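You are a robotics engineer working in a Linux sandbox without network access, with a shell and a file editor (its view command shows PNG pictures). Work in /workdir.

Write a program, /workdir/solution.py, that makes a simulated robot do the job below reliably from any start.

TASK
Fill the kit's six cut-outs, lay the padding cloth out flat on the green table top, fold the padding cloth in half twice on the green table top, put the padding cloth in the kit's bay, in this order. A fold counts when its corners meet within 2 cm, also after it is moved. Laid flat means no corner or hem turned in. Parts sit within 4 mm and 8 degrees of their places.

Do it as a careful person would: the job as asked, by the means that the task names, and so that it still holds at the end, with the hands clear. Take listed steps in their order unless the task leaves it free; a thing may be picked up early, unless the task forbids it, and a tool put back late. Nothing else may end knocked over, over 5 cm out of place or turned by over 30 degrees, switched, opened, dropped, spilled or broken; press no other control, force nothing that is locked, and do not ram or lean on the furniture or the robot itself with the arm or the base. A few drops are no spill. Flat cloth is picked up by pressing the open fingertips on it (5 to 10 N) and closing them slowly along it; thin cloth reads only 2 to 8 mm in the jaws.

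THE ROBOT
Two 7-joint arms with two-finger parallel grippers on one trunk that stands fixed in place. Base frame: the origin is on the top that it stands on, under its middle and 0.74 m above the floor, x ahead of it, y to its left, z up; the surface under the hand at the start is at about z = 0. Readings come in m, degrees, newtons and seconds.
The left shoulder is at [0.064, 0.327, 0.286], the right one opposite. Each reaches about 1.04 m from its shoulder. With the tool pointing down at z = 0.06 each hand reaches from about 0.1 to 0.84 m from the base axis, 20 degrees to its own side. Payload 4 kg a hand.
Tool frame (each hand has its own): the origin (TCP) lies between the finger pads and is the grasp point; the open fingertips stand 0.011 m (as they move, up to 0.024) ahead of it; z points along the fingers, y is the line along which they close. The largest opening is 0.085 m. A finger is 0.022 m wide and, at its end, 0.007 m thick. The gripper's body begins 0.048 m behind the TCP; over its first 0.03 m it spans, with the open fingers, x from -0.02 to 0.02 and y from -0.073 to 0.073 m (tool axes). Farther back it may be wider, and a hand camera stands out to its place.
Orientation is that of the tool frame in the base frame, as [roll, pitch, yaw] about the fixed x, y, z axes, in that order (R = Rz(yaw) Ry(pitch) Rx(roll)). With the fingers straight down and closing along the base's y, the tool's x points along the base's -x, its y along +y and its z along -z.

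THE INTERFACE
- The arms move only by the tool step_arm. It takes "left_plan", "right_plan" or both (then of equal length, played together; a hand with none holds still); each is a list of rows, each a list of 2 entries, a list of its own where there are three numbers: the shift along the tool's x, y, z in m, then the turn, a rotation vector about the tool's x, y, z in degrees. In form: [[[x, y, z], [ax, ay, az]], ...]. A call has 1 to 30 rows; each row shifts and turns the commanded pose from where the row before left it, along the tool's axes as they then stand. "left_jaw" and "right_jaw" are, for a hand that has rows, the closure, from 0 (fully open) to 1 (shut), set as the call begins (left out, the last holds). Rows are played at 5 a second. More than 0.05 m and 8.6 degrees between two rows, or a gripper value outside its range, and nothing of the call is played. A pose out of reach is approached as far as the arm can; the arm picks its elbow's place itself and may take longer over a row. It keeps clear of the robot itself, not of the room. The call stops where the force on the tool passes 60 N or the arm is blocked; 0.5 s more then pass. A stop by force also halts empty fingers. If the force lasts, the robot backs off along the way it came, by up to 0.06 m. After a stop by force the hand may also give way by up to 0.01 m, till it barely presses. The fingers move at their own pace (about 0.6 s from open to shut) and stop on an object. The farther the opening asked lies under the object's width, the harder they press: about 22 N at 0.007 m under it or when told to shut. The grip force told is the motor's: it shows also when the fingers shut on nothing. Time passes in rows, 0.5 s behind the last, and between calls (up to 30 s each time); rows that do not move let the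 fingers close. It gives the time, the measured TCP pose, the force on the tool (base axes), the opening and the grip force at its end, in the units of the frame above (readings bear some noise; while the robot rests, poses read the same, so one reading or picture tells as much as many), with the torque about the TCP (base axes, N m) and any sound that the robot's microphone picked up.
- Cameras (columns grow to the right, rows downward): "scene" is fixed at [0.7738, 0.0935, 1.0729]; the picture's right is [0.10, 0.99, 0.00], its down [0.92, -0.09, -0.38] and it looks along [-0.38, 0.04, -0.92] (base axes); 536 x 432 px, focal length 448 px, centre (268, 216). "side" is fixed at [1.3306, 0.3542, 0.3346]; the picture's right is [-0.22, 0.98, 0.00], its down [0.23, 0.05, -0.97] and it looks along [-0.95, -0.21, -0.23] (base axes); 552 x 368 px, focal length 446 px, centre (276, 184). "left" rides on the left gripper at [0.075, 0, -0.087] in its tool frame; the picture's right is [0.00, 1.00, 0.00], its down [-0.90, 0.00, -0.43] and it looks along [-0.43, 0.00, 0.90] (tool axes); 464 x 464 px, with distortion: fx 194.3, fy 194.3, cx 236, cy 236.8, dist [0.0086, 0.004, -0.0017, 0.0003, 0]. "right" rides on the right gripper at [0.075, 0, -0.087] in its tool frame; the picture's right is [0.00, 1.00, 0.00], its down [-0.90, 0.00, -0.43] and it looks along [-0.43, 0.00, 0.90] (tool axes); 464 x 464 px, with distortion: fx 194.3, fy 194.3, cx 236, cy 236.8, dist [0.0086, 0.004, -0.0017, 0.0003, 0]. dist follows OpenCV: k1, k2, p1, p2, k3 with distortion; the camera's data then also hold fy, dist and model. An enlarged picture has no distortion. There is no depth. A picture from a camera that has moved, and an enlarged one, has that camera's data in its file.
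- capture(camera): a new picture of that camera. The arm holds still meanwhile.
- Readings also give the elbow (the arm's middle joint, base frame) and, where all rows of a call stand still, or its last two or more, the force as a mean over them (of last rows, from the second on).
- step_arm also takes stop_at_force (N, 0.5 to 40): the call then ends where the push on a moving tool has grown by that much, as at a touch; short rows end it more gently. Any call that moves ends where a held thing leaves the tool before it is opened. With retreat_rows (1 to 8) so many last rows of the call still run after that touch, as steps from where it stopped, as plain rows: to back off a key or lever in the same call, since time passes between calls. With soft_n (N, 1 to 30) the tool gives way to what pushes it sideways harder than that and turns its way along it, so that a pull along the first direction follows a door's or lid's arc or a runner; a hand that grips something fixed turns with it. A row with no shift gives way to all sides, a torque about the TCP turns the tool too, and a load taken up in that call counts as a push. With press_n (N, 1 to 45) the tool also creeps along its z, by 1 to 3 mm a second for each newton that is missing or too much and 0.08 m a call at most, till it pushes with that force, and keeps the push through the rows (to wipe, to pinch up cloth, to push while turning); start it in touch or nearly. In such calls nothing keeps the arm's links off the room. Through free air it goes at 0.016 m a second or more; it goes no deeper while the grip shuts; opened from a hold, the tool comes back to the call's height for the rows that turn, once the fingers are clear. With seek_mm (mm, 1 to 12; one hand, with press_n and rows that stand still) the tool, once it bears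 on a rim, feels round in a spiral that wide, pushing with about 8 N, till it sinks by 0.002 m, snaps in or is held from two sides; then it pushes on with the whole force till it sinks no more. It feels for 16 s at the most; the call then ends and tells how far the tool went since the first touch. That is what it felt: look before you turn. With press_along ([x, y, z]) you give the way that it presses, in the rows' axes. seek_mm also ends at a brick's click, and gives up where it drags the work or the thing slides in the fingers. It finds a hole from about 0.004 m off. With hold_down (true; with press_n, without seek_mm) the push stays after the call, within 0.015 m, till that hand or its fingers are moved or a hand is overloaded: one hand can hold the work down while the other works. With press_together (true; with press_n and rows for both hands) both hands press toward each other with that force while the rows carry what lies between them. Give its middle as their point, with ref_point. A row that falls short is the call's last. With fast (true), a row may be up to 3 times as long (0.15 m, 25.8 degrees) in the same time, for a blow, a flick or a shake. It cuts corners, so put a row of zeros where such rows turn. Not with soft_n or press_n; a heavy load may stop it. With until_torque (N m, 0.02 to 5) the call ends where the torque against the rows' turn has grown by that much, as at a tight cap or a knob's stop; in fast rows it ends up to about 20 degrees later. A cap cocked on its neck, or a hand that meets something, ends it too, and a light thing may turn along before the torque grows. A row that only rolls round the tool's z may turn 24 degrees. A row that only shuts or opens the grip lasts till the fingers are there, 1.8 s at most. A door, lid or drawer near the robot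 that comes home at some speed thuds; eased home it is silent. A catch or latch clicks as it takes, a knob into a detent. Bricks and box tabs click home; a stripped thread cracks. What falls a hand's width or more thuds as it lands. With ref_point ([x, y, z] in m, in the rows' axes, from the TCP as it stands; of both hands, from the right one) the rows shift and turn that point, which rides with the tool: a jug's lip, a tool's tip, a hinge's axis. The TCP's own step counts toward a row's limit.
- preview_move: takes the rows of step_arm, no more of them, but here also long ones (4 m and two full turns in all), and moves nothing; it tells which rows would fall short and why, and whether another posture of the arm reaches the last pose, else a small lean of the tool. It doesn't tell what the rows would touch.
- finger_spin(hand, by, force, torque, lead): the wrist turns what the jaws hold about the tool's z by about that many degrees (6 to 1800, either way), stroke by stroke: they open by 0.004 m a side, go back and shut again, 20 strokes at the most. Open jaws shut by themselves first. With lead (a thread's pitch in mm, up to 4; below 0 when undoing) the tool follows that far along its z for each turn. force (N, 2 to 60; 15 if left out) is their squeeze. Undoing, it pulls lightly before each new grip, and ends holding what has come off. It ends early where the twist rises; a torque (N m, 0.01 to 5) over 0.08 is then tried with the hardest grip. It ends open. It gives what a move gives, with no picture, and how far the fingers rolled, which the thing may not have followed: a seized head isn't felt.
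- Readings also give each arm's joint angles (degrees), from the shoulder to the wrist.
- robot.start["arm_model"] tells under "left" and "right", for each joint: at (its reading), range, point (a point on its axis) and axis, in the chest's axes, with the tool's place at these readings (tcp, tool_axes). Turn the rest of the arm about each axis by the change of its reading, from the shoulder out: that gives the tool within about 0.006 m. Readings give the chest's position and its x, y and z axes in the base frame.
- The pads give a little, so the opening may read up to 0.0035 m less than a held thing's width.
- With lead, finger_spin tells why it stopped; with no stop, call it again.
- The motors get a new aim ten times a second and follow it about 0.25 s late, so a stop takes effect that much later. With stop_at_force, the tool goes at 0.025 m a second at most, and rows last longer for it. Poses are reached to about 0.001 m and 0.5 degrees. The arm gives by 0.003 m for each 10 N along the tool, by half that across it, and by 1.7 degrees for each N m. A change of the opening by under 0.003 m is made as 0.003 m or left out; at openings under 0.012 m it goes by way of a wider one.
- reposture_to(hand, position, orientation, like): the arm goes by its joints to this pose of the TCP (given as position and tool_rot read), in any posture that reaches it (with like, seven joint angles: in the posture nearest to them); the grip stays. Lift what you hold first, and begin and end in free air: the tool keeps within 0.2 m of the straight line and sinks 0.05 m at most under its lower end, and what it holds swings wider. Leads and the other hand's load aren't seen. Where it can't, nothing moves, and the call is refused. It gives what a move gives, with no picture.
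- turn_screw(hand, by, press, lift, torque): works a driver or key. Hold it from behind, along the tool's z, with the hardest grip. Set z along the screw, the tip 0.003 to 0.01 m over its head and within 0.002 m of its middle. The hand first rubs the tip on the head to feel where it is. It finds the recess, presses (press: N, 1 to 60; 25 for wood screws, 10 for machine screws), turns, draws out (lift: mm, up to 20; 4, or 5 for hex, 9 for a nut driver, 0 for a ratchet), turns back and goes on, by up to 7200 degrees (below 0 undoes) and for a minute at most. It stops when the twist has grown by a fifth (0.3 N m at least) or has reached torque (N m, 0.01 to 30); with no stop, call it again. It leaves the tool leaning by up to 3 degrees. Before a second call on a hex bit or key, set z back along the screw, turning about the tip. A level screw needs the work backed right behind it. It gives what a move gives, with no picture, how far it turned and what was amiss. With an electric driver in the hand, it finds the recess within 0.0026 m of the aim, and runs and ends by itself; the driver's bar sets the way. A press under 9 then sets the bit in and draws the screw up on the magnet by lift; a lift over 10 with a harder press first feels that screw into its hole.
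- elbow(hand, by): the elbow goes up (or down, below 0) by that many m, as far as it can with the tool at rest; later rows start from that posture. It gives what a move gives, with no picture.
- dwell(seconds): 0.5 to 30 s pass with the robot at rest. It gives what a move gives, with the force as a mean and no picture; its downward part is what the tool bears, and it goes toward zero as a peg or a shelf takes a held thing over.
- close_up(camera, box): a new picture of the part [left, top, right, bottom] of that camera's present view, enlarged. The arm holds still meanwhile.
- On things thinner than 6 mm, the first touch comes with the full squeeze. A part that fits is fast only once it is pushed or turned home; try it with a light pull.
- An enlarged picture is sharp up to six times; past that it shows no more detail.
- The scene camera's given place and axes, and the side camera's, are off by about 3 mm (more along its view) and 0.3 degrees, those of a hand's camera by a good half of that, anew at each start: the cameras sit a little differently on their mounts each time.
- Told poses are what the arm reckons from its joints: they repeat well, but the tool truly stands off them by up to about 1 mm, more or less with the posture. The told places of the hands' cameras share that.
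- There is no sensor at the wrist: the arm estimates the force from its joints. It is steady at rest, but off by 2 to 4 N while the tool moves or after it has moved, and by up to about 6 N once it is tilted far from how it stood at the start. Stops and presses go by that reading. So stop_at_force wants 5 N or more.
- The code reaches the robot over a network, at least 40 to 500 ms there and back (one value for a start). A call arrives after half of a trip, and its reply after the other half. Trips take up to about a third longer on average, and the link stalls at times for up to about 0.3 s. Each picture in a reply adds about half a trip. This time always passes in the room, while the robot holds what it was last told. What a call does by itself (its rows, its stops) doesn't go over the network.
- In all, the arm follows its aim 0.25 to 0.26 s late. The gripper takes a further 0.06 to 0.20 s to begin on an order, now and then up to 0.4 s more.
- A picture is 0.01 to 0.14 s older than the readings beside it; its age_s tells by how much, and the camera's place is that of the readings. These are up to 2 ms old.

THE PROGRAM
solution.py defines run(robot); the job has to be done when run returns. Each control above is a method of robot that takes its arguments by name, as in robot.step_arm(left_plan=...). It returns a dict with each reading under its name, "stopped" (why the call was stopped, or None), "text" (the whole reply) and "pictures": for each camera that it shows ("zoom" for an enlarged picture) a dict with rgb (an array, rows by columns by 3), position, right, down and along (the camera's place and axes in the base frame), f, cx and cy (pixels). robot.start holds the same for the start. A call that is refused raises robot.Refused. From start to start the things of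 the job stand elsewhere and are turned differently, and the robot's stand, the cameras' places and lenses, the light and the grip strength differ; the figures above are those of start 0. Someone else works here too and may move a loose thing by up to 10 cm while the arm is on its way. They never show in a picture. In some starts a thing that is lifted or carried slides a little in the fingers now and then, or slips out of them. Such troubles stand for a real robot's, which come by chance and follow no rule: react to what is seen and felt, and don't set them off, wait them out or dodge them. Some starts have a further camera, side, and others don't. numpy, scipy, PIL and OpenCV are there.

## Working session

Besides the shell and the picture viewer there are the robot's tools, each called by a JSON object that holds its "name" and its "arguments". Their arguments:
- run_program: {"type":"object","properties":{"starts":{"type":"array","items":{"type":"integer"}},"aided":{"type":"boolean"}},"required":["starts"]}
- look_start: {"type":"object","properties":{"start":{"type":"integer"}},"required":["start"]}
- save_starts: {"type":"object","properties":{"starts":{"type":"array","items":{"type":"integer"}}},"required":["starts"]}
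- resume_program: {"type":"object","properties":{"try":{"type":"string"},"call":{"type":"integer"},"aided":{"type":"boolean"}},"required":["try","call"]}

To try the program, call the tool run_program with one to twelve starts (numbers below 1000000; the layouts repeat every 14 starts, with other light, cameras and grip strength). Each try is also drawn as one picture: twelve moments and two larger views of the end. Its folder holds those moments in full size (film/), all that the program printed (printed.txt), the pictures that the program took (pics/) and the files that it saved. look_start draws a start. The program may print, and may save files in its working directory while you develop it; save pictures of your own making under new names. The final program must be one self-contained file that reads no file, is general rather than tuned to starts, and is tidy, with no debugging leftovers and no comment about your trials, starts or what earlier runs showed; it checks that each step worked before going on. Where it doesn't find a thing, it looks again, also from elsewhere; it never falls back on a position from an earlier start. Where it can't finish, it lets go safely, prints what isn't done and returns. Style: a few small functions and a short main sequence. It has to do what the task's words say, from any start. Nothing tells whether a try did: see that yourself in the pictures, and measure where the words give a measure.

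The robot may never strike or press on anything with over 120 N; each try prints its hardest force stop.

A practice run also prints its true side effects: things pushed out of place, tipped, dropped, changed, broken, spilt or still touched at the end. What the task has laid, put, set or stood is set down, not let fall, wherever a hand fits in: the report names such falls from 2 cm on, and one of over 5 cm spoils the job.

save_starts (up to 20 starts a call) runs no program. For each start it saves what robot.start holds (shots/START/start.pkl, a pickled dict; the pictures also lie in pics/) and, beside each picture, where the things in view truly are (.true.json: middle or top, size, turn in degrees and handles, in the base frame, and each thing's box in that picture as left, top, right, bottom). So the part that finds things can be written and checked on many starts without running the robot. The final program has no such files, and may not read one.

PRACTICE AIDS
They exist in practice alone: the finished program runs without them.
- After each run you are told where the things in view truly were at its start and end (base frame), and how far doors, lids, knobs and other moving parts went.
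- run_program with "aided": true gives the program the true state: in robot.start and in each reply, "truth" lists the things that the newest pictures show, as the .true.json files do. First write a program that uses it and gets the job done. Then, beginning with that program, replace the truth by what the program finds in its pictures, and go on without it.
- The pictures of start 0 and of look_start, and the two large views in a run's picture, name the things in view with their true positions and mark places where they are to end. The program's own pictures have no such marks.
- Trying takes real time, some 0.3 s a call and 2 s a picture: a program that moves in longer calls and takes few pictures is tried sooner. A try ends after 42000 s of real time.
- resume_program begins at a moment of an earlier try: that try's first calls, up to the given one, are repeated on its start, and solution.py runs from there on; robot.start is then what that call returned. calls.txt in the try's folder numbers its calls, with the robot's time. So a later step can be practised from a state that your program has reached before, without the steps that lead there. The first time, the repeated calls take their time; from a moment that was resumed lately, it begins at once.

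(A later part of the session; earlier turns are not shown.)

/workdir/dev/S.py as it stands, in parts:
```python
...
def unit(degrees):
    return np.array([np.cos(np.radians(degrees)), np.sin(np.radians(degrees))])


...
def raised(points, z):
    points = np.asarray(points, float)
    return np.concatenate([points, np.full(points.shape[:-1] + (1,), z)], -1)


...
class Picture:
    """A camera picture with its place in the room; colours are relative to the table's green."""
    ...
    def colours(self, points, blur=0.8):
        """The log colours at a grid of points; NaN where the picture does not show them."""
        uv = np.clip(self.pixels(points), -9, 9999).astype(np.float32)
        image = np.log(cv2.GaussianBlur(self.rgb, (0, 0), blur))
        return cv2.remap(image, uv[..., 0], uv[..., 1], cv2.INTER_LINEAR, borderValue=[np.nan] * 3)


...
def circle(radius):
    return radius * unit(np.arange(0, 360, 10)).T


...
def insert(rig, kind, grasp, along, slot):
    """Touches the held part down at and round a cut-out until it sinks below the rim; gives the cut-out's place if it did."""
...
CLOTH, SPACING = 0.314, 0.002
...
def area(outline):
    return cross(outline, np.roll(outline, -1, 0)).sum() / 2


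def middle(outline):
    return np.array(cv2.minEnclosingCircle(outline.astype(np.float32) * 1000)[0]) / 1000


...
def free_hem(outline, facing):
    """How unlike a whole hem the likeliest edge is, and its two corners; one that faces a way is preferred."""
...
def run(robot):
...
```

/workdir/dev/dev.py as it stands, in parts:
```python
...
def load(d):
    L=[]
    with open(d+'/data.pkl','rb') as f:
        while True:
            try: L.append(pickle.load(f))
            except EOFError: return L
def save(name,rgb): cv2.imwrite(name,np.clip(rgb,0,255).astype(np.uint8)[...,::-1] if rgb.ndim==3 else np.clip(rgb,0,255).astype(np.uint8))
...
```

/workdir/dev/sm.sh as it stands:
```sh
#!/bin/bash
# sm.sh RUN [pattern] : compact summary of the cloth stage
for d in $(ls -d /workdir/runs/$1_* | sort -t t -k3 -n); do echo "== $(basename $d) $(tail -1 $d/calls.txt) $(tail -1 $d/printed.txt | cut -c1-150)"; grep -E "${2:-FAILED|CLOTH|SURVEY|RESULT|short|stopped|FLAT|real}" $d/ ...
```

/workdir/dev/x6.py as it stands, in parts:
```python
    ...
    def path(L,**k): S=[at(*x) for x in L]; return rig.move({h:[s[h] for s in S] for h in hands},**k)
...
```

```bash
cd /workdir; dev/sm.sh 093 "FAILED|CLOTH|SURVEY|RESULT|CHECK|BAY|short|FLAT|END|stopped" 110
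```

```text
== 093_start0 526 1157.2 s step_arm 
  318 CLOTH calls 156 [[0.3461 0.079 ] 45 [[ 0.4843 -0.1228] 135] [[0.594 0.312] 45]]
  334   # SURVEY area 0.20 open 0.21 top 0.056 sides [100 71 141 154] diag [170 127]
  426   # SURVEY area 0.52 open 0.52 top 0.028 sides [256 271 284 242] diag [379 22]
  575   # SURVEY area 0.59 open 0.6 top 0.039 sides [262 295 150 269] diag [395 156]
  652   # SURVEY area 0.96 open 0.94 top 0.016 sides [305 295 285 290] diag [434 395]
  657    short right 0.2323 [0.2011 0.0876 0.2349] 268.5 at [  0.4025  -0.02     0.2775 239.9     -0.       0.
  658    short right 0.3118 [0.2011 0.0876 0.064 ] 268.5 at [  0.402   -0.0205   0.2765 240.3001   0.0373  -0.
  682    short right 0.2301 [0.201  0.0878 0.2347] 268.5 at [  0.4009  -0.0204   0.2707 240.3013  -0.2857   0.
  683    short right 0.3078 [0.201  0.0878 0.064 ] 268.5 at [  0.4013  -0.0208   0.2709 240.2009  -0.3345   0.
  800   # SURVEY area 0.84 open 0.83 top 0.017 sides [296 214 300 208] diag [389 340]
  907   # SURVEY area 1.01 open 0.98 top 0.024 sides [305 313 300 295] diag [441 415]
  940   # FLAT calls 427 open 0.98 top 0.016 sides [306 314 308 306] diag [443 429]
 1016 RESULT fold1 [14 20]
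 1016 CHECK excess [ 8.  5.  4. -0.] astray 6 missing [1 1 5 2] calls 457
 1107 RESULT fold2 max 21
 1107 CHECK excess [3. 8. 6. 8.] astray 3 missing [2 3 1 5] calls 499
 1153 BAY margins [22. 20.] [28. 22.]
 1153 RESULT fold2 max 22
 1153 CHECK excess [4. 6. 6. 8.] astray 2 missing [1 1 1 3] calls 524
 1157 END real 1860
== 093_start2 972 2017.6 s step_arm Stopped because dev time limit. Not done: spreading, folding and packing the cloth.
  171    stopped: stopped in row 2 (left hand): the held thing left the tool; the commanded pose is now the me
  333 CLOTH calls 173 [[0.3461 0.079 ] 45 [[ 0.4823 -0.1208] 135] [[0.594 0.312] 45]]
  345   # SURVEY area 0.22 open 0.24 top 0.071 sides [109 108 169 142] diag [217 120]
  475   # SURVEY area 0.46 open 0.48 top 0.026 sides [266 239 295 209] diag [425 68]
  612   # SURVEY area 0.33 open 0.35 top 0.031 sides [232 259 258 238] diag [430 7]
  758   # SURVEY area 0.33 open 0.36 top 0.026 sides [263 240 236 268] diag [440 5]
  886   # SURVEY area 0.51 open 0.52 top 0.025 sides [281 212 291 290] diag [425 85]
  958   # SURVEY area 0.95 open 0.94 top 0.016 sides [299 282 298 303] diag [441 393]
  994    short right 0.2392 [0.1851 0.0806 0.2349] 320.6 at [  0.3962  -0.0238   0.2767 274.1     -0.0214   0.
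 1065    short right 0.2377 [0.1688 0.0833 0.2357] 317.1 at [  0.3815  -0.0152   0.2755 272.6002  -0.2043   0.
 1136   # FLAT calls 542 open 0.98 top 0.013 sides [312 306 309 313] diag [446 430]
 1204 RESULT fold1 [9 16]
 1204 CHECK excess [ 3.  3. 11.  0.] astray 9 missing [7 2 3 12] calls 572
 1289 RESULT fold2 max 25
 1289 CHECK excess [-0. 11. 18.  4.] astray 12 missing [1 3 9 14] calls 614
 1325    stopped: stopped in row 1 (left hand): the held thing left the tool; the commanded pose is now the me
 1347 BAY margins [-378. -118.] [418. 151.]
 1359   # SURVEY area 0.28 open 0.28 top 0.021 sides [8 11 22 19] diag [12 26]
 1425   # SURVEY area 0.19 open 0.2 top 0.056 sides [51 16 32 95] diag [66 47]
 1562   # SURVEY area 0.53 open 0.53 top 0.032 sides [157 279 284 256] diag [127 343]
 1628   # SURVEY area 0.84 open 0.82 top 0.034 sides [288 284 272 248] diag [408 362]
 1651    stopped: stopped in row 1 (right hand): the held thing left the tool; the commanded pose is now the m
 1697   # SURVEY area 0.84 open 0.84 top 0.033 sides [286 288 278 247] diag [411 363]
 1796    short right 0.2586 [0.1817 0.1345 0.2355] 261.5 at [  0.4059   0.0119   0.2757 235.1003  -0.0496   0.
 1797    short right 0.3324 [0.1817 0.1345 0.064 ] 261.5 at [  0.4064   0.0116   0.2759 235.0001  -0.0246   0.
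 1819    short right 0.2581 [0.183  0.1343 0.235 ] 261.4 at [  0.4067   0.0121   0.2757 235.1001   0.0248  -0.
 1820    short right 0.3314 [0.183  0.1343 0.064 ] 261.4 at [  0.4068   0.012    0.2756 235.0001   0.0246  -0.
 2005 FAILED dev time limit
 2018 END real 3285
== 093_start4 817 1533.7 s step_arm 
  236 CLOTH calls 151 [[0.3461 0.079 ] 45 [[ 0.4823 -0.1208] 135] [[0.597 0.315] 45]]
  248   # SURVEY area 0.22 open 0.22 top 0.061 sides [103 76 168 162] diag [178 149]
  361   # SURVEY area 0.39 open 0.4 top 0.037 sides [280 195 231 264] diag [432 38]
  486   # SURVEY area 0.39 open 0.41 top 0.03 sides [294 198 250 242] diag [437 60]
  604   # SURVEY area 0.47 open 0.49 top 0.022 sides [276 254 270 271] diag [448 16]
  725   # SURVEY area 0.30 open 0.32 top 0.029 sides [243 256 267 254] diag [433 23]
  812   # SURVEY area 0.30 open 0.31 top 0.044 sides [186 197 231 140] diag [357 116]
  928   # SURVEY area 0.51 open 0.52 top 0.024 sides [251 278 294 295] diag [429 51]
  996   # SURVEY area 0.96 open 0.94 top 0.024 sides [290 285 297 290] diag [436 384]
 1000    short right 0.2263 [0.2044 0.0841 0.2355] 268.1 at [  0.4015  -0.0202   0.274  240.0003   0.1134   0.
 1001    short right 0.3069 [0.2044 0.0841 0.064 ] 268.1 at [  0.4019  -0.0204   0.2743 240.       0.2      0.
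 1021    short right 0.2321 [0.2052 0.0839 0.2347] 268.3 at [  0.4057  -0.026    0.2744 239.7991  -0.5327   0.
 1022    short right 0.3083 [0.2052 0.0839 0.064 ] 268.3 at [  0.404   -0.0248   0.273  239.7991  -0.5327   0.
 1096   # SURVEY area 0.84 open 0.84 top 0.025 sides [290 192 295 226] diag [372 345]
 1225   # SURVEY area 0.96 open 0.96 top 0.019 sides [299 294 309 302] diag [441 409]
 1256    short right 0.2549 [0.1635 0.0826 0.2344] 317.1 at [  0.3907  -0.024    0.2791 269.5999   0.1007   0.
 1349   # FLAT calls 718 open 0.98 top 0.018 sides [298 308 315 311] diag [439 431]
 1409 RESULT fold1 [7 24]
 1409 CHECK excess [2. 4. 4. 1.] astray 6 missing [2 1 3 9] calls 748
 1487 RESULT fold2 max 28
 1487 CHECK excess [4. 7. 2. 8.] astray 3 missing [2 2 4 2] calls 790
 1531 BAY margins [27. 20.] [22. 20.]
 1531 RESULT fold2 max 27
 1531 CHECK excess [4. 4. 2. 8.] astray 2 missing [2 2 3 2] calls 815
 1534 END real 2753
== 093_start5 894 1987.4 s step_arm Stopped because dev time limit. Not done: spreading, folding and packing the cloth.
  252    stopped: stopped in row 2 (left hand): the held thing left the tool; the commanded pose is now the me
  330 CLOTH calls 169 [[0.3461 0.079 ] 45 [[ 0.4823 -0.1208] 135] [[0.6   0.315] 45]]
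  346   # SURVEY area 0.22 open 0.23 top 0.062 sides [92 81 139 159] diag [171 136]
  462    stopped: stopped in row 8 (left hand): the held thing left the tool; the commanded pose is now the me
  487   # SURVEY area 0.21 open 0.22 top 0.061 sides [113 109 188 24] diag [195 111]
  620   # SURVEY area 0.53 open 0.53 top 0.038 sides [260 273 298 193] diag [117 410]
  697   # SURVEY area 0.97 open 0.96 top 0.02 sides [307 299 306 304] diag [421 438]
  732   # FLAT calls 344 open 0.98 top 0.02 sides [308 316 305 304] diag [430 442]
  802 RESULT fold1 [6 8]
  802 CHECK excess [-1.  3.  2.  1.] astray 4 missing [1 1 3 3] calls 374
  891 RESULT fold2 max 238
  891 CHECK excess [ -1.  -8. 127.  86.] astray 19 missing [1 8 1 47] calls 418
  902   # SURVEY area 0.35 open 0.36 top 0.033 sides [226 15 227 23] diag [214 238]
 1043   # SURVEY area 0.54 open 0.55 top 0.018 sides [308 239 292 244] diag [435 74]
 1066    stopped: stopped in row 1 (right hand): the held thing left the tool; the commanded pose is now the m
 1114   # SURVEY area 0.56 open 0.56 top 0.022 sides [254 242 286 205] diag [432 56]
 1251   # SURVEY area 0.37 open 0.39 top 0.028 sides [189 271 256 211] diag [423 28]
 1353   # SURVEY area 0.60 open 0.6 top 0.042 sides [233 282 186 239] diag [420 134]
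 1418   # SURVEY area 0.89 open 0.88 top 0.028 sides [233 271 265 260] diag [372 354]
 1449    stopped: stopped in row 3 (left hand): the held thing left the tool; the commanded pose is now the me
 1470   # SURVEY area 0.92 open 0.91 top 0.026 sides [242 285 282 262] diag [389 367]
 1538   # SURVEY area 0.84 open 0.83 top 0.017 sides [221 277 202 270] diag [379 309]
 1544    short right 0.1743 [0.3362 0.1707 0.2342] 178.9 at [  0.4636   0.0546   0.2601 179.1      0.0063   0.
 1545    short right 0.2616 [0.3362 0.1707 0.064 ] 178.9 at [  0.4637   0.0538   0.2602 179.1003   0.1047   0.
 1571    short right 0.1439 [0.3374 0.1719 0.2352] 178.8 at [  0.4427   0.0761   0.2563 179.0003   0.2035   0.
 1572    short right 0.2395 [0.3374 0.1719 0.064 ] 178.8 at [  0.4435   0.076    0.2561 179.0005   0.3034   0.
 1594    short right 0.2619 [0.169  0.0744 0.2356] 262.4 at [  0.4008  -0.039    0.2807 232.7      0.0606   0.
 1595    short right 0.3358 [0.169  0.0744 0.064 ] 262.4 at [  0.3996  -0.0392   0.2801 232.7      0.0795  -0.
 1620    short right 0.2631 [0.1698 0.0739 0.2359] 262.6 at [  0.4027  -0.039    0.2829 232.6      0.      -0.
 1620    short right 0.3382 [0.1698 0.0739 0.064 ] 262.6 at [  0.4023  -0.0395   0.2818 232.5     -0.0609  -0.
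 1704   # SURVEY area 0.80 open 0.79 top 0.022 sides [265 256 206 274] diag [383 320]
 1774   # SURVEY area 0.87 open 0.85 top 0.023 sides [249 274 213 274] diag [393 318]
 1811    short right 0.2207 [0.2337 0.1016 0.234 ] 262 at [  0.4176  -0.0133   0.2749 237.0003  -0.134   -0.38
 1812    short right 0.3018 [0.2337 0.1016 0.064 ] 262 at [  0.4178  -0.0136   0.2735 237.3007  -0.0478  -0.44
 1836    short right 0.2197 [0.2325 0.1017 0.2355] 262 at [  0.4158  -0.0137   0.2723 237.0005  -0.0043   0.36
 1837    short right 0.3013 [0.2325 0.1017 0.064 ] 262 at [  0.4166  -0.0142   0.2725 236.9002   0.0254   0.22
 1976 FAILED dev time limit
 1987 END real 3496
== 093_start6 578 1109.8 s step_arm 
  388    stopped: stopped in row 24 (left hand): the held thing left the tool; the commanded pose is now the m
  463 CLOTH calls 263 [[0.331 0.   ] 0 [[ 0.527 -0.045] 180] [[0.3   0.543] 90]]
  475   # SURVEY area 0.22 open 0.23 top 0.06 sides [90 63 145 160] diag [149 150]
  605   # SURVEY area 0.44 open 0.45 top 0.029 sides [267 284 289 165] diag [432 118]
  662   # SURVEY area 0.73 open 0.74 top 0.031 sides [264 301 208 296] diag [416 338]
  719   # SURVEY area 0.96 open 0.97 top 0.022 sides [285 306 300 302] diag [434 409]
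  724    short right 0.2771 [0.2003 0.1234 0.2356] 225.8 at [  0.4312  -0.0226   0.2817 209.3     -0.0872  -0.
  725    short right 0.3488 [0.2003 0.1234 0.064 ] 225.8 at [  0.4312  -0.0216   0.2816 209.3     -0.0872  -0.
  747    short right 0.27 [0.2001 0.1232 0.2344] 225.8 at [  0.4274  -0.0161   0.2771 209.6      0.3478   0.19
  748    short right 0.3419 [0.2001 0.1232 0.064 ] 225.8 at [  0.4279  -0.0164   0.2773 209.5      0.3481   0.
  854    short right 0.5279 [ 0.5526 -0.5049  0.36  ] 180 at [  0.2834  -0.0541   0.3047 264.5731   1.6011   2
  908   # FLAT calls 478 open 0.99 top 0.01 sides [309 308 308 311] diag [441 433]
  970 RESULT fold1 [9 14]
  970 CHECK excess [2. 0. 2. 2.] astray 3 missing [1 1 4 3] calls 508
 1053 RESULT fold2 max 21
 1053 CHECK excess [2. 2. 3. 7.] astray 2 missing [1 1 2 2] calls 550
 1105 BAY margins [22. 16.] [26. 18.]
 1105 RESULT fold2 max 16
 1105 CHECK excess [-0.  7.  4. -1.] astray 13 missing [18 2 2 3] calls 576
 1110 END real 1557
== 093_start7 940 1880.6 s step_arm Stopped because dev time limit. Not done: spreading, folding and packing the cloth.
  237 CLOTH calls 143 [[0.3461 0.079 ] 45 [[ 0.4843 -0.1228] 135] [[0.597 0.315] 45]]
  252   # SURVEY area 0.22 open 0.23 top 0.061 sides [91 89 153 174] diag [179 148]
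  344   # SURVEY area 0.54 open 0.54 top 0.024 sides [250 286 258 283] diag [440 38]
  366    stopped: stopped in row 1 (left hand): the held thing left the tool; the commanded pose is now the me
  417   # SURVEY area 0.63 open 0.63 top 0.031 sides [236 276 284 143] diag [427 155]
  498   # SURVEY area 0.47 open 0.48 top 0.026 sides [285 290 273 309] diag [433 29]
  632   # SURVEY area 0.49 open 0.49 top 0.026 sides [278 290 295 265] diag [438 14]
  759   # SURVEY area 0.48 open 0.47 top 0.024 sides [271 290 273 275] diag [441 18]
  859    stopped: stopped in row 16 (right hand): the held thing left the tool; the commanded pose is now the 
  883   # SURVEY area 0.21 open 0.21 top 0.068 sides [53 79 100 196] diag [118 153]
 1008   # SURVEY area 0.53 open 0.53 top 0.025 sides [243 261 182 271] diag [90 370]
 1073   # SURVEY area 0.99 open 0.96 top 0.022 sides [291 288 294 281] diag [433 382]
 1141    short right 0.2557 [0.1509 0.0733 0.2351] 136.6 at [  0.3828  -0.0256   0.278  151.5     -0.0954  -0.
 1203   # SURVEY area 0.84 open 0.83 top 0.021 sides [293 237 296 209] diag [401 334]
 1291   # SURVEY area 0.96 open 0.94 top 0.022 sides [282 289 301 287] diag [445 371]
 1330    short right 0.1654 [0.3491 0.2258 0.2346] 180.6 at [  0.4659   0.1111   0.2585 180.4999  -0.1009   0.
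 1332    short right 0.2545 [0.3491 0.2258 0.064 ] 180.6 at [  0.4661   0.1109   0.2587 180.4999  -0.1009   0.
 1359    short right 0.178 [0.3492 0.2248 0.2346] 180.5 at [  0.4765   0.1033   0.2615 180.4     -0.3     -0.0
 1362    short right 0.2362 [0.3492 0.2248 0.064 ] 180.5 at [  0.4609   0.1182   0.2428 180.3028  -0.1916  -1.
 1364    short right 0.0572 [0.4612 0.1181 0.3   ] None at [  0.4612   0.1181   0.2428 180.2028  -0.1944  -1.6
 1389    short right 0.2666 [0.1503 0.0669 0.2349] 313.7 at [  0.3914  -0.0367   0.2818 264.7      0.0996  -0.
 1423    short right 0.2628 [0.1437 0.0564 0.2352] 314.7 at [  0.3835  -0.0421   0.2787 265.0005  -0.1731   0.
 1556    short right 0.2705 [0.1365 0.0548 0.2353] 130.9 at [  0.3843  -0.0436   0.2812 149.6003  -0.2737  -0.
 1615   # SURVEY area 0.86 open 0.85 top 0.028 sides [210 300 251 265] diag [384 342]
 1683    short right 0.1736 [0.3515 0.2544 0.2356] 183.9 at [  0.473    0.1326   0.2586 183.3      0.3993   0.
 1684    short right 0.2606 [0.3515 0.2544 0.064 ] 183.9 at [  0.4738   0.1322   0.259  183.1997   0.405   -0.
 1714    short right 0.1759 [0.3522 0.255  0.2347] 183.8 at [  0.4765   0.1324   0.2563 183.1997  -0.2109   0.
 1715    short right 0.2598 [0.3522 0.255  0.064 ] 183.8 at [  0.4766   0.1324   0.2563 183.1995  -0.2164   0.
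 1740    short right 0.2543 [0.1732 0.1013 0.2349] 134.9 at [  0.397   -0.0127   0.2746 150.1     -0.3468   0.
 1800   # SURVEY area 0.69 open 0.67 top 0.033 sides [188 200 264 222] diag [259 349]
 1869 FAILED dev time limit
 1881 END real 3058
== 093_start8 537 1143.3 s reposture_to 
  245 CLOTH calls 137 [[0.3461 0.079 ] 45 [[ 0.4803 -0.1188] 135] [[0.597 0.315] 45]]
  261   # SURVEY area 0.19 open 0.2 top 0.064 sides [111 62 120 159] diag [172 115]
  401   # SURVEY area 0.46 open 0.49 top 0.021 sides [300 296 285 271] diag [430 33]
  479   # SURVEY area 0.82 open 0.82 top 0.027 sides [305 265 240 290] diag [424 347]
  548   # SURVEY area 0.94 open 0.94 top 0.016 sides [288 293 291 289] diag [435 384]
  618    short right 0.2882 [0.1404 0.1281 0.2352] 117.3 at [  0.4004   0.0114   0.2782 139.4     -0.2278   0.
  684   # SURVEY area 0.81 open 0.8 top 0.023 sides [213 271 214 302] diag [376 337]
  751   # SURVEY area 0.93 open 0.93 top 0.022 sides [293 299 291 285] diag [426 399]
  794    short right 0.2913 [0.1387 0.0793 0.2353] 311.4 at [  0.4017  -0.0373   0.2811 260.801   -0.2322   0.
< truncated lines 182-213 >
...358] 186.2 at [  0.471    0.1526   0.2637 185.0002  -0.0822  -0.
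 1024    short right 0.2854 [0.3198 0.2889 0.064 ] 186.2 at [  0.4711   0.1523   0.2638 185.       0.0174  -0.
 1044    short right 0.2697 [0.1499 0.1276 0.2361] 317.6 at [  0.3895   0.0107   0.2771 271.2991   0.1886   0.
 1133   # SURVEY area 0.84 open 0.82 top 0.019 sides [230 287 199 285] diag [381 332]
 1138    short right 0.2263 [0.231  0.1099 0.2357] 264.8 at [  0.4191  -0.0102   0.2736 239.      -0.1714   0.
 1139    short right 0.3071 [0.231  0.1099 0.064 ] 264.8 at [  0.4198  -0.0104   0.2742 238.7997  -0.2747  -0.
 1161    short right 0.2243 [0.232  0.1097 0.2344] 264.9 at [  0.4197  -0.0071   0.2723 239.0983  -0.6     -0.
 1162    short right 0.3043 [0.232  0.1097 0.064 ] 264.9 at [  0.4201  -0.0076   0.2725 238.9983  -0.6004  -0.
 1240   # SURVEY area 0.87 open 0.86 top 0.025 sides [249 291 284 292] diag [431 352]
 1246    short right 0.1437 [0.365  0.1586 0.2347] 169.3 at [  0.4659   0.0582   0.2542 171.0997  -0.0369   0.
 1247    short right 0.2378 [0.365  0.1586 0.064 ] 169.3 at [  0.4663   0.0578   0.2541 171.1      0.0464   0.
 1271    short right 0.1164 [0.3652 0.16   0.2348] 169.2 at [  0.4453   0.0778   0.2542 171.      -0.      -0.
 1274    short right 0.1375 [0.3652 0.16   0.064 ] 169.2 at [  0.4078   0.1156   0.1869 170.3098  -1.1401  -5.
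 1277    short right 0.0657 [0.408  0.1156 0.3   ] None at [  0.4077   0.1159   0.2343 170.3      0.0168   0.0
 1367    short right 0.2607 [0.1672 0.0374 0.2349] 261.5 at [  0.4004  -0.0682   0.2841 229.9     -0.0644  -0.
 1368    short right 0.3378 [0.1672 0.0374 0.064 ] 261.5 at [  0.4006  -0.0683   0.2841 229.8      0.0764  -0.
 1390    short right 0.2756 [0.1659 0.0382 0.2347] 261.4 at [  0.4108  -0.0773   0.2857 228.5     -0.2996   0.
 1391    short right 0.3487 [0.1659 0.0382 0.064 ] 261.4 at [  0.4101  -0.0769   0.2847 228.4     -0.1496   0.
 1431    stopped: stopped in row 1 (left hand): the held thing left the tool; the commanded pose is now the me
 1480   # SURVEY area 0.82 open 0.81 top 0.022 sides [195 304 216 290] diag [361 360]
 1613   # SURVEY area 0.45 open 0.45 top 0.039 sides [293 252 249 163] diag [409 169]
 1675   # SURVEY area 0.97 open 0.96 top 0.018 sides [290 298 291 291] diag [438 386]
 1680    short right 0.2217 [0.2074 0.0817 0.2354] 268.3 at [  0.3995  -0.0227   0.2723 240.5003  -0.0756   0.
 1681    short right 0.3016 [0.2074 0.0817 0.064 ] 268.3 at [  0.3988  -0.0225   0.2725 241.0003  -0.078    0.
 1703    short right 0.2248 [0.2057 0.0821 0.2351] 268.2 at [  0.3997  -0.0239   0.2756 240.      -0.0866   0.
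 1704    short right 0.305 [0.2057 0.0821 0.064 ] 268.2 at [  0.3992  -0.024    0.2745 240.5     -0.087    0.0
 1784   # SURVEY area 0.87 open 0.85 top 0.016 sides [222 279 218 310] diag [366 368]
 1981 FAILED dev time limit
 1994 END real 2913
== 093_start10 629 1199.2 s step_arm 
  113    stopped: stopped in row 4 (left hand): the held thing left the tool; the commanded pose is now the me
  301 CLOTH calls 188 [[0.3461 0.075 ] 45 [[ 0.4803 -0.1228] 135] [[0.594 0.309] 45]]
  314   # SURVEY area 0.22 open 0.23 top 0.072 sides [94 62 165 133] diag [155 139]
  392   # SURVEY area 0.47 open 0.48 top 0.025 sides [249 208 295 203] diag [371 92]
  462   # SURVEY area 0.93 open 0.93 top 0.02 sides [282 307 288 264] diag [404 401]
  467    short right 0.2534 [0.188  0.0994 0.2349] 264.1 at [  0.4066  -0.021    0.2787 235.3999   0.1391   0.
  468    short right 0.3294 [0.188  0.0994 0.064 ] 264.1 at [  0.4069  -0.0213   0.2785 235.2998   0.2214  -0.
  488    short right 0.2502 [0.1857 0.0996 0.2355] 264.2 at [  0.4027  -0.0171   0.2791 235.9     -0.0828   0.
  489    short right 0.3276 [0.1857 0.0996 0.064 ] 264.2 at [  0.4032  -0.0175   0.2792 235.9     -0.       0.
  537    short right 0.2705 [0.1707 0.1086 0.2341] 312.1 at [  0.4064  -0.0167   0.2781 265.4998   0.1154   0.
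  570    short right 0.2844 [0.135  0.0825 0.2357] 313.4 at [  0.3958  -0.0213   0.2816 263.6999   0.1104   0.
  677    short right 0.1738 [0.3251 0.2441 0.2347] 180 at [  0.454    0.1294   0.2558 179.8998  -0.1998   0.10
  680    short right 0.2305 [0.3251 0.2441 0.064 ] 180 at [  0.4382   0.1432   0.2377 179.8042  -0.4041  -1.19
  682    short right 0.0622 [0.4385 0.143  0.3   ] None at [  0.4385   0.1431   0.2378 179.799    0.2986  -0.4
  743    short right 0.1711 [0.3237 0.2434 0.234 ] 180.9 at [  0.4487   0.129    0.2578 180.7      0.      -0.
  744    short right 0.2572 [0.3237 0.2434 0.064 ] 180.9 at [  0.4485   0.1291   0.2577 180.7      0.      -0.
  825   # SURVEY area 0.83 open 0.84 top 0.019 sides [279 228 306 220] diag [373 364]
  850    stopped: stopped in row 1 (left hand): the held thing left the tool; the commanded pose is now the me
  898   # SURVEY area 0.97 open 0.96 top 0.022 sides [295 308 291 297] diag [423 420]
  995   # FLAT calls 529 open 0.99 top 0.011 sides [305 315 310 313] diag [446 433]
 1061 RESULT fold1 [16 17]
 1061 CHECK excess [-4.  5.  8.  1.] astray 6 missing [1 0 3 6] calls 559
 1155 RESULT fold2 max 23
 1155 CHECK excess [2. 5. 3. 6.] astray 2 missing [1 2 3 2] calls 602
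 1196 BAY margins [22. 18.] [27. 26.]
 1196 RESULT fold2 max 22
 1196 CHECK excess [1. 4. 3. 5.] astray 2 missing [1 1 3 2] calls 627
 1199 END real 1696
== 093_start11 827 1867.2 s step_arm Stopped because dev time limit. Not done: spreading, folding and packing the cloth.
  308 CLOTH calls 153 [[0.3461 0.079 ] 45 [[ 0.4823 -0.1208] 135] [[0.594 0.315] 45]]
  323   # SURVEY area 0.23 open 0.23 top 0.061 sides [91 85 151 156] diag [172 145]
  460   # SURVEY area 0.48 open 0.48 top 0.031 sides [259 269 248 242] diag [16 386]
  534   # SURVEY area 0.85 open 0.85 top 0.034 sides [222 291 245 294] diag [398 348]
  607    short right 0.1757 [0.3552 0.2494 0.2354] 175 at [  0.4806   0.1286   0.2587 175.6998  -0.1919   0.11
  610    short right 0.2435 [0.3552 0.2494 0.064 ] 175 at [  0.47     0.1377   0.2474 175.6009  -0.1764  -0.98
  613    short right 0.0496 [0.4696 0.1382 0.3   ] None at [  0.4696   0.1384   0.2504 175.6     -0.1994   0.0
  643    short right 0.1722 [0.3552 0.2496 0.2349] 175.1 at [  0.4746   0.1276   0.2575 175.9995  -0.2853   0.
  646    short right 0.2399 [0.3552 0.2496 0.064 ] 175.1 at [  0.4653   0.1378   0.2454 175.8031  -0.4648  -0.
  648    short right 0.0546 [0.4648 0.1381 0.3   ] None at [  0.4648   0.138    0.2454 175.9024  -0.3636  -0.8
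  882   # SURVEY area 0.85 open 0.84 top 0.019 sides [286 231 298 208] diag [379 351]
  888    short right 0.254 [0.2073 0.1205 0.2349] 264.1 at [  0.4204  -0.0108   0.2781 236.2     -0.       0. 
  889    short right 0.3297 [0.2073 0.1205 0.064 ] 264.1 at [  0.4208  -0.0111   0.278  236.1      0.      -0.
  913    short right 0.2451 [0.2059 0.1202 0.2351] 264.2 at [  0.4137  -0.0034   0.2757 237.2     -0.1681   0.
  914    short right 0.3202 [0.2059 0.1202 0.064 ] 264.2 at [  0.4132  -0.0036   0.2744 237.1     -0.084    0.
  936    short right 0.256 [0.189  0.1176 0.2347] 313.9 at [  0.4089  -0.0067   0.2764 269.3002  -0.0975   0.2
 1136    stopped: stopped in row 1 (left hand): the held thing left the tool; the commanded pose is now the me
 1187   # SURVEY area 0.80 open 0.8 top 0.021 sides [296 196 286 198] diag [349 353]
 1254   # SURVEY area 0.96 open 0.94 top 0.015 sides [297 303 297 270] diag [416 409]
 1262    short right 0.1953 [0.3208 0.2476 0.2352] 183.9 at [  0.4668   0.1205   0.2615 182.9998   0.1103  -0.
 1263    short right 0.277 [0.3208 0.2476 0.064 ] 183.9 at [  0.4671   0.1202   0.2617 182.8998   0.11    -0.1
 1296    short right 0.1933 [0.3206 0.2487 0.2347] 183.9 at [  0.4633   0.1211   0.2617 183.0997   0.305   -0.
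 1300    short right 0.2548 [0.3206 0.2487 0.064 ] 183.9 at [  0.4513   0.1312   0.2485 183.0988   0.2376  -0.
 1302    short right 0.0511 [0.4516 0.1309 0.3   ] None at [  0.4516   0.1309   0.2489 183.0988   0.2376  -0.6
 1330    short right 0.2681 [0.1439 0.0807 0.2349] 315.2 at [  0.386   -0.0259   0.2785 266.9005  -0.2887   0.
 1370    short right 0.2685 [0.1404 0.0758 0.2355] 316.2 at [  0.3849  -0.0257   0.2805 267.2005  -0.2899   0.
 1577   # SURVEY area 0.90 open 0.89 top 0.022 sides [316 242 276 262] diag [398 378]
 1583    short right 0.2946 [0.1385 0.0947 0.2349] 266 at [  0.4057  -0.019    0.2844 233.3995  -0.3394  -0.12
 1584    short right 0.3645 [0.1385 0.0947 0.064 ] 266 at [  0.4057  -0.019    0.2844 233.2997  -0.2595  -0.18
 1606    short right 0.2763 [0.1387 0.0941 0.2346] 266 at [  0.3887  -0.0145   0.2801 235.4997  -0.3863   0.14
 1608    short right 0.3464 [0.1387 0.0941 0.064 ] 266 at [  0.388   -0.0143   0.2786 235.2998  -0.2214   0.03
 1638    short right 0.301 [0.1223 0.1075 0.235 ] 313.7 at [  0.398   -0.0035   0.2825 263.8002   0.188   -0.1
 1680    short right 0.1741 [0.284  0.2396 0.2355] 184.5 at [  0.4211   0.1353   0.2607 183.3999  -0.1058   0.
 1681    short right 0.2617 [0.284  0.2396 0.064 ] 184.5 at [  0.4214   0.1352   0.2608 183.4     -0.0998  -0.
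 1704    short right 0.1746 [0.2839 0.2399 0.2347] 184.5 at [  0.422    0.1356   0.258  183.6     -0.0998  -0.
 1705    short right 0.2609 [0.2839 0.2399 0.064 ] 184.5 at [  0.4222   0.1354   0.259  183.6      0.      -0.
 1856 FAILED dev time limit
 1867 END real 2320
== 093_start12 889 1828.2 s reposture_to Stopped because dev time limit. Not done: spreading, folding and packing the cloth.
  260 CLOTH calls 151 [[0.3461 0.079 ] 45 [[ 0.4843 -0.1228] 135] [[0.597 0.315] 45]]
  274   # SURVEY area 0.21 open 0.21 top 0.061 sides [103 77 162 154] diag [180 140]
  365   # SURVEY area 0.45 open 0.46 top 0.031 sides [238 289 189 273] diag [362 104]
  426   # SURVEY area 0.98 open 0.96 top 0.017 sides [308 271 305 311] diag [436 408]
  469    short right 0.1628 [0.3549 0.2481 0.236 ] 176.3 at [  0.4688   0.1335   0.2559 176.8992  -0.2833   0.
  470    short right 0.2515 [0.3549 0.2481 0.064 ] 176.3 at [  0.4693   0.133    0.2562 176.8992  -0.2833   0.
  502    short right 0.1642 [0.3551 0.2479 0.2351] 176.2 at [  0.4693   0.1315   0.2539 177.       0.0157   0.
  502    short right 0.2505 [0.3551 0.2479 0.064 ] 176.2 at [  0.4693   0.1315   0.2541 177.       0.0157   0.
  586   # SURVEY area 0.83 open 0.81 top 0.021 sides [314 189 283 226] diag [365 359]
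  608    stopped: stopped in row 1 (left hand): the held thing left the tool; the commanded pose is now the me
  639   # SURVEY area 0.81 open 0.81 top 0.021 sides [261 171 281 225] diag [360 307]
  706   # SURVEY area 0.79 open 0.79 top 0.02 sides [285 194 291 209] diag [376 325]
  770   # SURVEY area 0.98 open 0.97 top 0.019 sides [277 302 299 312] diag [436 404]
  778    short right 0.1726 [0.3557 0.2498 0.2349] 178 at [  0.4758   0.1285   0.2606 178.3     -0.2999   0.00
  778    short right 0.2608 [0.3557 0.2498 0.064 ] 178 at [  0.4763   0.128    0.2606 178.3     -0.2999   0.00
  809    short right 0.1734 [0.3554 0.2498 0.2351] 178 at [  0.4769   0.1278   0.2555 178.5      0.0079   0.29
  810    short right 0.2582 [0.3554 0.2498 0.064 ] 178 at [  0.4773   0.1275   0.2559 178.5      0.0079   0.29
 1056   # SURVEY area 0.45 open 0.46 top 0.028 sides [191 283 247 268] diag [410 77]
 1188   # SURVEY area 0.40 open 0.41 top 0.026 sides [177 258 252 223] diag [422 63]
 1277   # SURVEY area 0.34 open 0.36 top 0.038 sides [245 224 218 268] diag [393 27]
 1412   # SURVEY area 0.41 open 0.42 top 0.025 sides [169 254 218 244] diag [414 85]
 1500   # SURVEY area 0.45 open 0.46 top 0.026 sides [273 260 160 291] diag [424 107]
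 1519    stopped: stopped in row 2 (right hand): the held thing left the tool; the commanded pose is now the m
 1638   # SURVEY area 0.38 open 0.39 top 0.026 sides [230 252 218 208] diag [424 138]
 1765   # SURVEY area 0.52 open 0.53 top 0.033 sides [294 262 265 199] diag [432 108]
 1813 FAILED dev time limit
 1828 END real 3122
== 093_start13 963 2088.0 s step_arm Stopped because dev time limit. Not done: spreading, folding and packing the cloth.
  328    stopped: stopped in row 5 (left hand): the held thing left the tool; the commanded pose is now the me
  465 CLOTH calls 240 [[0.355 0.   ] 0 [[ 0.627 -0.045] 180] [[0.399 0.549] 90]]
  478   # SURVEY area 0.19 open 0.2 top 0.071 sides [101 100 141 144] diag [198 119]
  575   # SURVEY area 0.54 open 0.54 top 0.031 sides [230 310 228 242] diag [394 83]
  605    stopped: stopped in row 3 (left hand): the held thing left the tool; the commanded pose is now the me
  627   # SURVEY area 0.56 open 0.56 top 0.03 sides [198 278 108 294] diag [396 174]
  659    stopped: stopped in row 12 (left hand): the held thing left the tool; the commanded pose is now the m
  670   # SURVEY area 0.31 open 0.32 top 0.055 sides [107 151 169 55] diag [186 93]
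  817   # SURVEY area 0.51 open 0.51 top 0.024 sides [203 279 248 280] diag [78 388]
  884   # SURVEY area 0.97 open 0.97 top 0.017 sides [309 280 296 296] diag [427 408]
  890    short right 0.2575 [0.2456 0.1128 0.2348] 224.3 at [  0.4507  -0.037    0.2773 209.0003   0.2139   0.
  890    short right 0.332 [0.2456 0.1128 0.064 ] 224.3 at [  0.4512  -0.0374   0.2771 209.0003   0.2139   0.2
  913    short right 0.2647 [0.2453 0.1134 0.2351] 224.3 at [  0.454   -0.0429   0.2807 208.3999  -0.1355   0.
  914    short right 0.3391 [0.2453 0.1134 0.064 ] 224.3 at [  0.4541  -0.0432   0.2805 208.4     -0.088   -0.
 1035   # SURVEY area 0.80 open 0.77 top 0.019 sides [302 209 303 178] diag [367 350]
 1051    stopped: stopped in row 2 (left hand): the held thing left the tool; the commanded pose is now the me
 1059    stopped: stopped in row 2 (left hand): the held thing left the tool; the commanded pose is now the me
 1083   # SURVEY area 0.61 open 0.61 top 0.041 sides [280 214 304 88] diag [331 311]
 1221   # SURVEY area 0.46 open 0.46 top 0.027 sides [285 277 274 262] diag [423 30]
 1359   # SURVEY area 0.38 open 0.4 top 0.032 sides [261 196 242 246] diag [421 52]
 1501   # SURVEY area 0.41 open 0.42 top 0.027 sides [297 268 263 255] diag [435 47]
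 1566   # SURVEY area 0.94 open 0.92 top 0.021 sides [296 288 279 255] diag [421 367]
 1628   # SURVEY area 0.80 open 0.78 top 0.029 sides [194 268 222 289] diag [370 321]
 1689   # SURVEY area 0.94 open 0.93 top 0.019 sides [299 301 279 286] diag [428 395]
 1773    short right 0.2861 [0.246  0.0974 0.235 ] 227.3 at [  0.4687  -0.0746   0.2864 208.2      0.0473  -0.
 1774    short right 0.3591 [0.246  0.0974 0.064 ] 227.3 at [  0.4692  -0.0749   0.2864 208.1      0.0471  -0.
 1797    short right 0.2846 [0.2459 0.0976 0.2357] 227.3 at [  0.4682  -0.0724   0.2873 208.4998   0.2235   0.
 1798    short right 0.3584 [0.2459 0.0976 0.064 ] 227.3 at [  0.4685  -0.0729   0.2871 208.3997   0.2711  -0.
 1874    short right 0.4245 [ 0.5526 -0.5049  0.36  ] 180 at [  0.363   -0.1285   0.3089 261.3717   2.0491   1
 2018    short right 0.4506 [ 0.5526 -0.5049  0.36  ] 180 at [  0.3377  -0.1127   0.3045 265.3578   2.4614   1
 2077 FAILED dev time limit
 2088 END real 3144
```

```bash
cd /workdir && for s in 2 4 7 12; do echo "== $s"; grep -E "take|trailing|hem cost|span|SURVEY" runs/093_start$s/log.txt | sed -E 's/\[[-0-9. e]+\] //g; s/(\([-0-9]+ [-0-9]+ [-0-9]+\) ){4}//; s/open.*//' | awk '{printf "%s%s", ($0 ~ /SURVEY/ ? "\n" : " |"), substr($0,7,48)}' | sed -E 's/ +/ /g' | cut -c1-230 | awk '$4<0.66' | head -8; done; cat dev/vw.py
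```

```text
== 2

 # SURVEY area 0.22 |hem cost inf |take left 99.86 c0@30mm |trailing 87.42 0.3336 c2@3mm [39.54 -47.87] |trailing 99.53 0.4088 c0@0mm [48.24 -51.29] | span 0.3295
 # SURVEY area 0.46 |hem cost 4.233 |take right 269.7 c0@29mm |trailing 44.07 0.3416 c2@3mm [7.454 -36.62] |trailing 28.86 0.4069 c0@4mm [36.9 8.045] | span 0.3205
 # SURVEY area 0.33 |hem cost 4.206 |take right 291.5 c2@30mm |trailing 47.84 0.3321 c0@8mm [2.879 -44.96] |trailing 42.7 0.4027 c2@2mm [36.16 -6.535] | span 0.3308
 # SURVEY area 0.33 |hem cost inf |take left 102.4 c2@30mm |trailing 47.69 0.3392 c0@4mm [0.2158 -47.48] |trailing 56.04 0.4064 c2@7mm [12.95 -43.1] | span 0.3236
 # SURVEY area 0.51 |hem cost 0.8564 | span 0.2613
 # SURVEY area 0.28 |hem cost inf |take right 265.6 c0@183mm
 # SURVEY area 0.19 |hem cost inf |take right 209.8 c1@31mm |trailing 90.49 0.3285 c3@4mm [55.71 -34.78] |trailing 127.1 0.3707 c1@13mm [87.41 -39.7] | span 0.3294
== 4

 # SURVEY area 0.22 |hem cost inf |take left 148.5 c2@28mm |trailing 85.42 0.3496 c0@0mm [34.76 -50.67] |trailing 75.49 0.4164 c2@4mm [43.55 -31.93] | span 0.3272
 # SURVEY area 0.39 |hem cost 3.547 |take right 277.2 c2@29mm |trailing 48.32 0.3333 c0@2mm [54.36 6.036] |trailing 61.06 0.4027 c2@2mm [34.36 -26.7] | span 0.3299
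 # SURVEY area 0.39 |hem cost inf |take left 106.4 c2@33mm |trailing 75.35 0.3443 c0@4mm [28.47 -46.88] |trailing 44.75 0.4141 c2@7mm [45.77 1.02] | span 0.3303
 # SURVEY area 0.47 |hem cost 3.615 |take left 61.84 c0@59mm |trailing 39.11 0.318 c2@1mm [39.03 -0.07909] |trailing 37.16 0.4206 c0@9mm [4.652 -32.5] | span 0.3312
 # SURVEY area 0.30 |hem cost 3.65 |take right 259.5 c0@19mm |trailing 57.91 0.3544 c2@4mm [16.41 -41.49] | span 0.3294
 # SURVEY area 0.30 |hem cost inf |take left 70.09 c0@10mm |trailing 77.59 0.3062 c2@4mm [24.49 -53.1] |trailing 80.1 0.4075 c0@3mm [40.66 -39.44] | span 0.3234
 # SURVEY area 0.51 |hem cost 1.093 | span 0.2591
== 7

 # SURVEY area 0.22 |hem cost inf |take left 52.85 c0@28mm |trailing 91.55 0.3683 c2@1mm [54.67 -36.89] | span 0.3296
 # SURVEY area 0.54 |hem cost 2.397 | span 0.2698
 # SURVEY area 0.63 |hem cost 3.563 |take left 178.1 c2@25mm |trailing 48.19 0.382 c0@2mm [0.4388 -47.76] | span 0.3293
 # SURVEY area 0.47 |hem cost 3.971 |take right 282.8 c2@32mm |trailing 21.65 0.3366 c0@11mm [39.55 17.89] |trailing 46.27 0.4149 c2@7mm [5.493 -40.78] | span 0.3306
 # SURVEY area 0.49 |hem cost 3.575 |take right 284.4 c0@29mm |trailing 47.75 0.3357 c2@1mm [34.12 -13.63] |trailing 54.31 0.411 c0@0mm [13.54 -40.77] | span 0.3302
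 # SURVEY area 0.48 |hem cost 3.8 |take right 279.8 c2@34mm |trailing 139.9 0.2014 c1@23mm [47.93 -91.97] |trailing 125.8 0.3439 c3@23mm [38.94 -86.87] | span 0.3283
 # SURVEY area 0.21 |hem cost inf |take left 192.2 c3@28mm |trailing 90.25 0.3028 c1@19mm [25.39 -64.86] |trailing 101.7 0.3523 c3@16mm [42.62 -59.07] | span 0.3296
== 12

 # SURVEY area 0.21 |hem cost inf |take left 93.06 c0@39mm |trailing 90.52 0.3674 c2@1mm [47.99 -42.52] | span 0.3297
 # SURVEY area 0.45 |hem cost 1.246 | span 0.2619
 # SURVEY area 0.45 |hem cost 3.561 |take right 240.1 c0@20mm |trailing 79 0.3492 c2@12mm [36.16 -42.84] |trailing 61.1 0.4097 c0@5mm [28.28 -32.82] | span 0.3302
 # SURVEY area 0.40 |hem cost 3.621 |take left 95.62 c0@29mm |trailing 49.19 0.3759 c2@18mm [45.28 -3.911] | span 0.3293
 # SURVEY area 0.34 |hem cost 2.128 |take right 280.8 c0@30mm |trailing 80.94 0.2993 c2@11mm [37.7 -43.24] |trailing 62.26 0.4027 c0@6mm [16.92 -45.34] | span 0.3298
 # SURVEY area 0.41 |hem cost inf |take left 73.83 c0@19mm |trailing 21.22 0.3658 c2@15mm [0.03594 -21.19] | span 0.3287
 # SURVEY area 0.45 |hem cost 3.972 |take right 309.7 c0@28mm |trailing 37.34 0.346 c2@1mm [39.2 1.865] |trailing 58.92 0.3967 c0@6mm [49.21 -9.713] | span 0.3316
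# vw.py COLS SIZE [tags] run...   montage of kept cloth views
import sys; sys.path.insert(0,'/workdir/dev')
from S import *
import glob,os
def tile(r,size,name):
    if r['tag']=='peek':
        im=np.asarray(r['pic']['rgb']); h,w=im.shape[:2]; k=size/max(h,w); o=np.zeros((size,size,3),np.uint8); im=cv2.resize(im,(int(w*k),int(h*k)),interpolation=cv2.INTER_AREA); o[:im.shape[0],:im.shape[1]]=im
    else:
        p=Picture(r['pic']); c=r['c']; half=r['half']
        if r.get('outline') is not None and os.environ.get('FIT','1')=='1':
            c=middle(r['outline']); half=length(r['outline']-c).max()+0.025
        g=np.dstack(np.meshgrid(np.arange(size),np.arange(size)))*(2*half/size)-half
        xy=c+np.dstack([g[...,1],g[...,0]])   # x down, y right
        o=np.exp(np.nan_to_num(p.colours(raised(xy,r.get('z',0.002)),0.4))); o=np.clip(o*215/np.percentile(o[...,0],97),0,255).astype(np.uint8).copy()
        px=lambda q:tuple(np.round((np.array(q[:2])-c+half)[::-1]*size/2/half).astype(int).tolist())
        if r.get('outline') is not None and os.environ.get('OUT','1')=='1':
            for q in r['outline'][::4]: cv2.circle(o,px(q),0,(0,0,255),-1)
            for k in corners(r['outline']): cv2.circle(o,px(k.tip),2,(0,255,255),-1)
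        for t in r['truth'] or []:
            if t['name']=='padding cloth':
                for i,q in enumerate(t['own_corners']): cv2.circle(o,px(q),1,(255,0,0),-1); cv2.putText(o,str(i),px(q),0,0.4,(255,0,0),1)
    cv2.putText(o,'%s t%d'%(name,r['reading']['time']),(2,11),0,0.4,(255,255,255),1); return o
cols,size,tags=int(sys.argv[1]),int(sys.argv[2]),sys.argv[3].split(',')
T=[]
for a in sys.argv[4:]:
    a,_,sl=a.partition('@')
    for d in sorted(glob.glob('/workdir/runs/'+a),key=lambda d:(d.split('_start')[0],int(d.split('start')[-1]))):
        L=[r for r in dev.load(d) if r['tag'] in tags]
        if sl: L=eval('L[%s]'%sl); L=L if isinstance(L,list) else [L]
        T+=[tile(r,size,d.split('start')[-1]) for r in L]
        if os.environ.get('ROW'): T+=[T[0]*0]*(-len(T)%cols)
T+=[T[0]*0]*(-len(T)%cols)
dev.save('/workdir/dev/m1.png',np.vstack([np.hstack(T[i:i+cols]) for i in range(0,len(T),cols)]))
```

```bash
cd /workdir && cat > dev/t19.py <<'E'
# survey views with area in a range: t19.py LO HI run...
import sys; sys.path.insert(0,'/workdir/dev')
from S import *
import glob
lo,hi=map(float,sys.argv[1:3]); T=[]; size=220
for a in sys.argv[3:]:
  for d in sorted(glob.glob('/workdir/runs/'+a),key=lambda d:int(d.split('start')[-1])):
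    log=open(d+'/log.txt').read().splitlines()
    times={int(l.split()[0]) for l in log if 'SURVEY' in l}
    for r in dev.load(d):
        if r['tag']!='cloth' or r['outline'] is None or round(r['reading']['time']) not in times: continue
        o=r['outline']; s=area(o)/CLOTH**2
        if not lo<s<hi: continue
        p=Picture(r['pic']); c=middle(o); half=0.24
        g=np.dstack(np.meshgrid(np.arange(size),np.arange(size)))*(2*half/size)-half
        im=np.exp(np.nan_to_num(p.colours(raised(c+g[...,::-1],0.002),0.4))); im=np.clip(im*215/np.percentile(im[...,0],97),0,255).astype(np.uint8).copy()
        px=lambda q:tuple(np.round((np.array(q[:2])-c+half)[::-1]*size/2/half).astype(int).tolist())
        cost,f,g2=free_hem(o,unit(0)/2)
        if f: cv2.line(im,px(f.tip),px(g2.tip),(0,0,255),1)
        for t in r['truth'] or []:
            if t['name']=='padding cloth':
                for i,q in enumerate(t['own_corners']): cv2.circle(im,px(q),1,(255,0,0),-1); cv2.putText(im,str(i),px(q),0,0.4,(255,0,0),1)
        cv2.putText(im,'%s t%d a%.2f c%.1f'%(d.split('start')[-1],r['reading']['time'],s,cost),(2,11),0,0.4,(255,255,255),1); T.append(im)
cols=8; T=T[:48]; T+=[T[0]*0]*(-len(T)%cols)
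dev.save('/workdir/dev/m1.png',np.vstack([np.hstack(T[i:i+cols]) for i in range(0,len(T),cols)]))
E
python3 dev/t19.py 0.29 0.56 '093_*'
```

```text
(no output)
```

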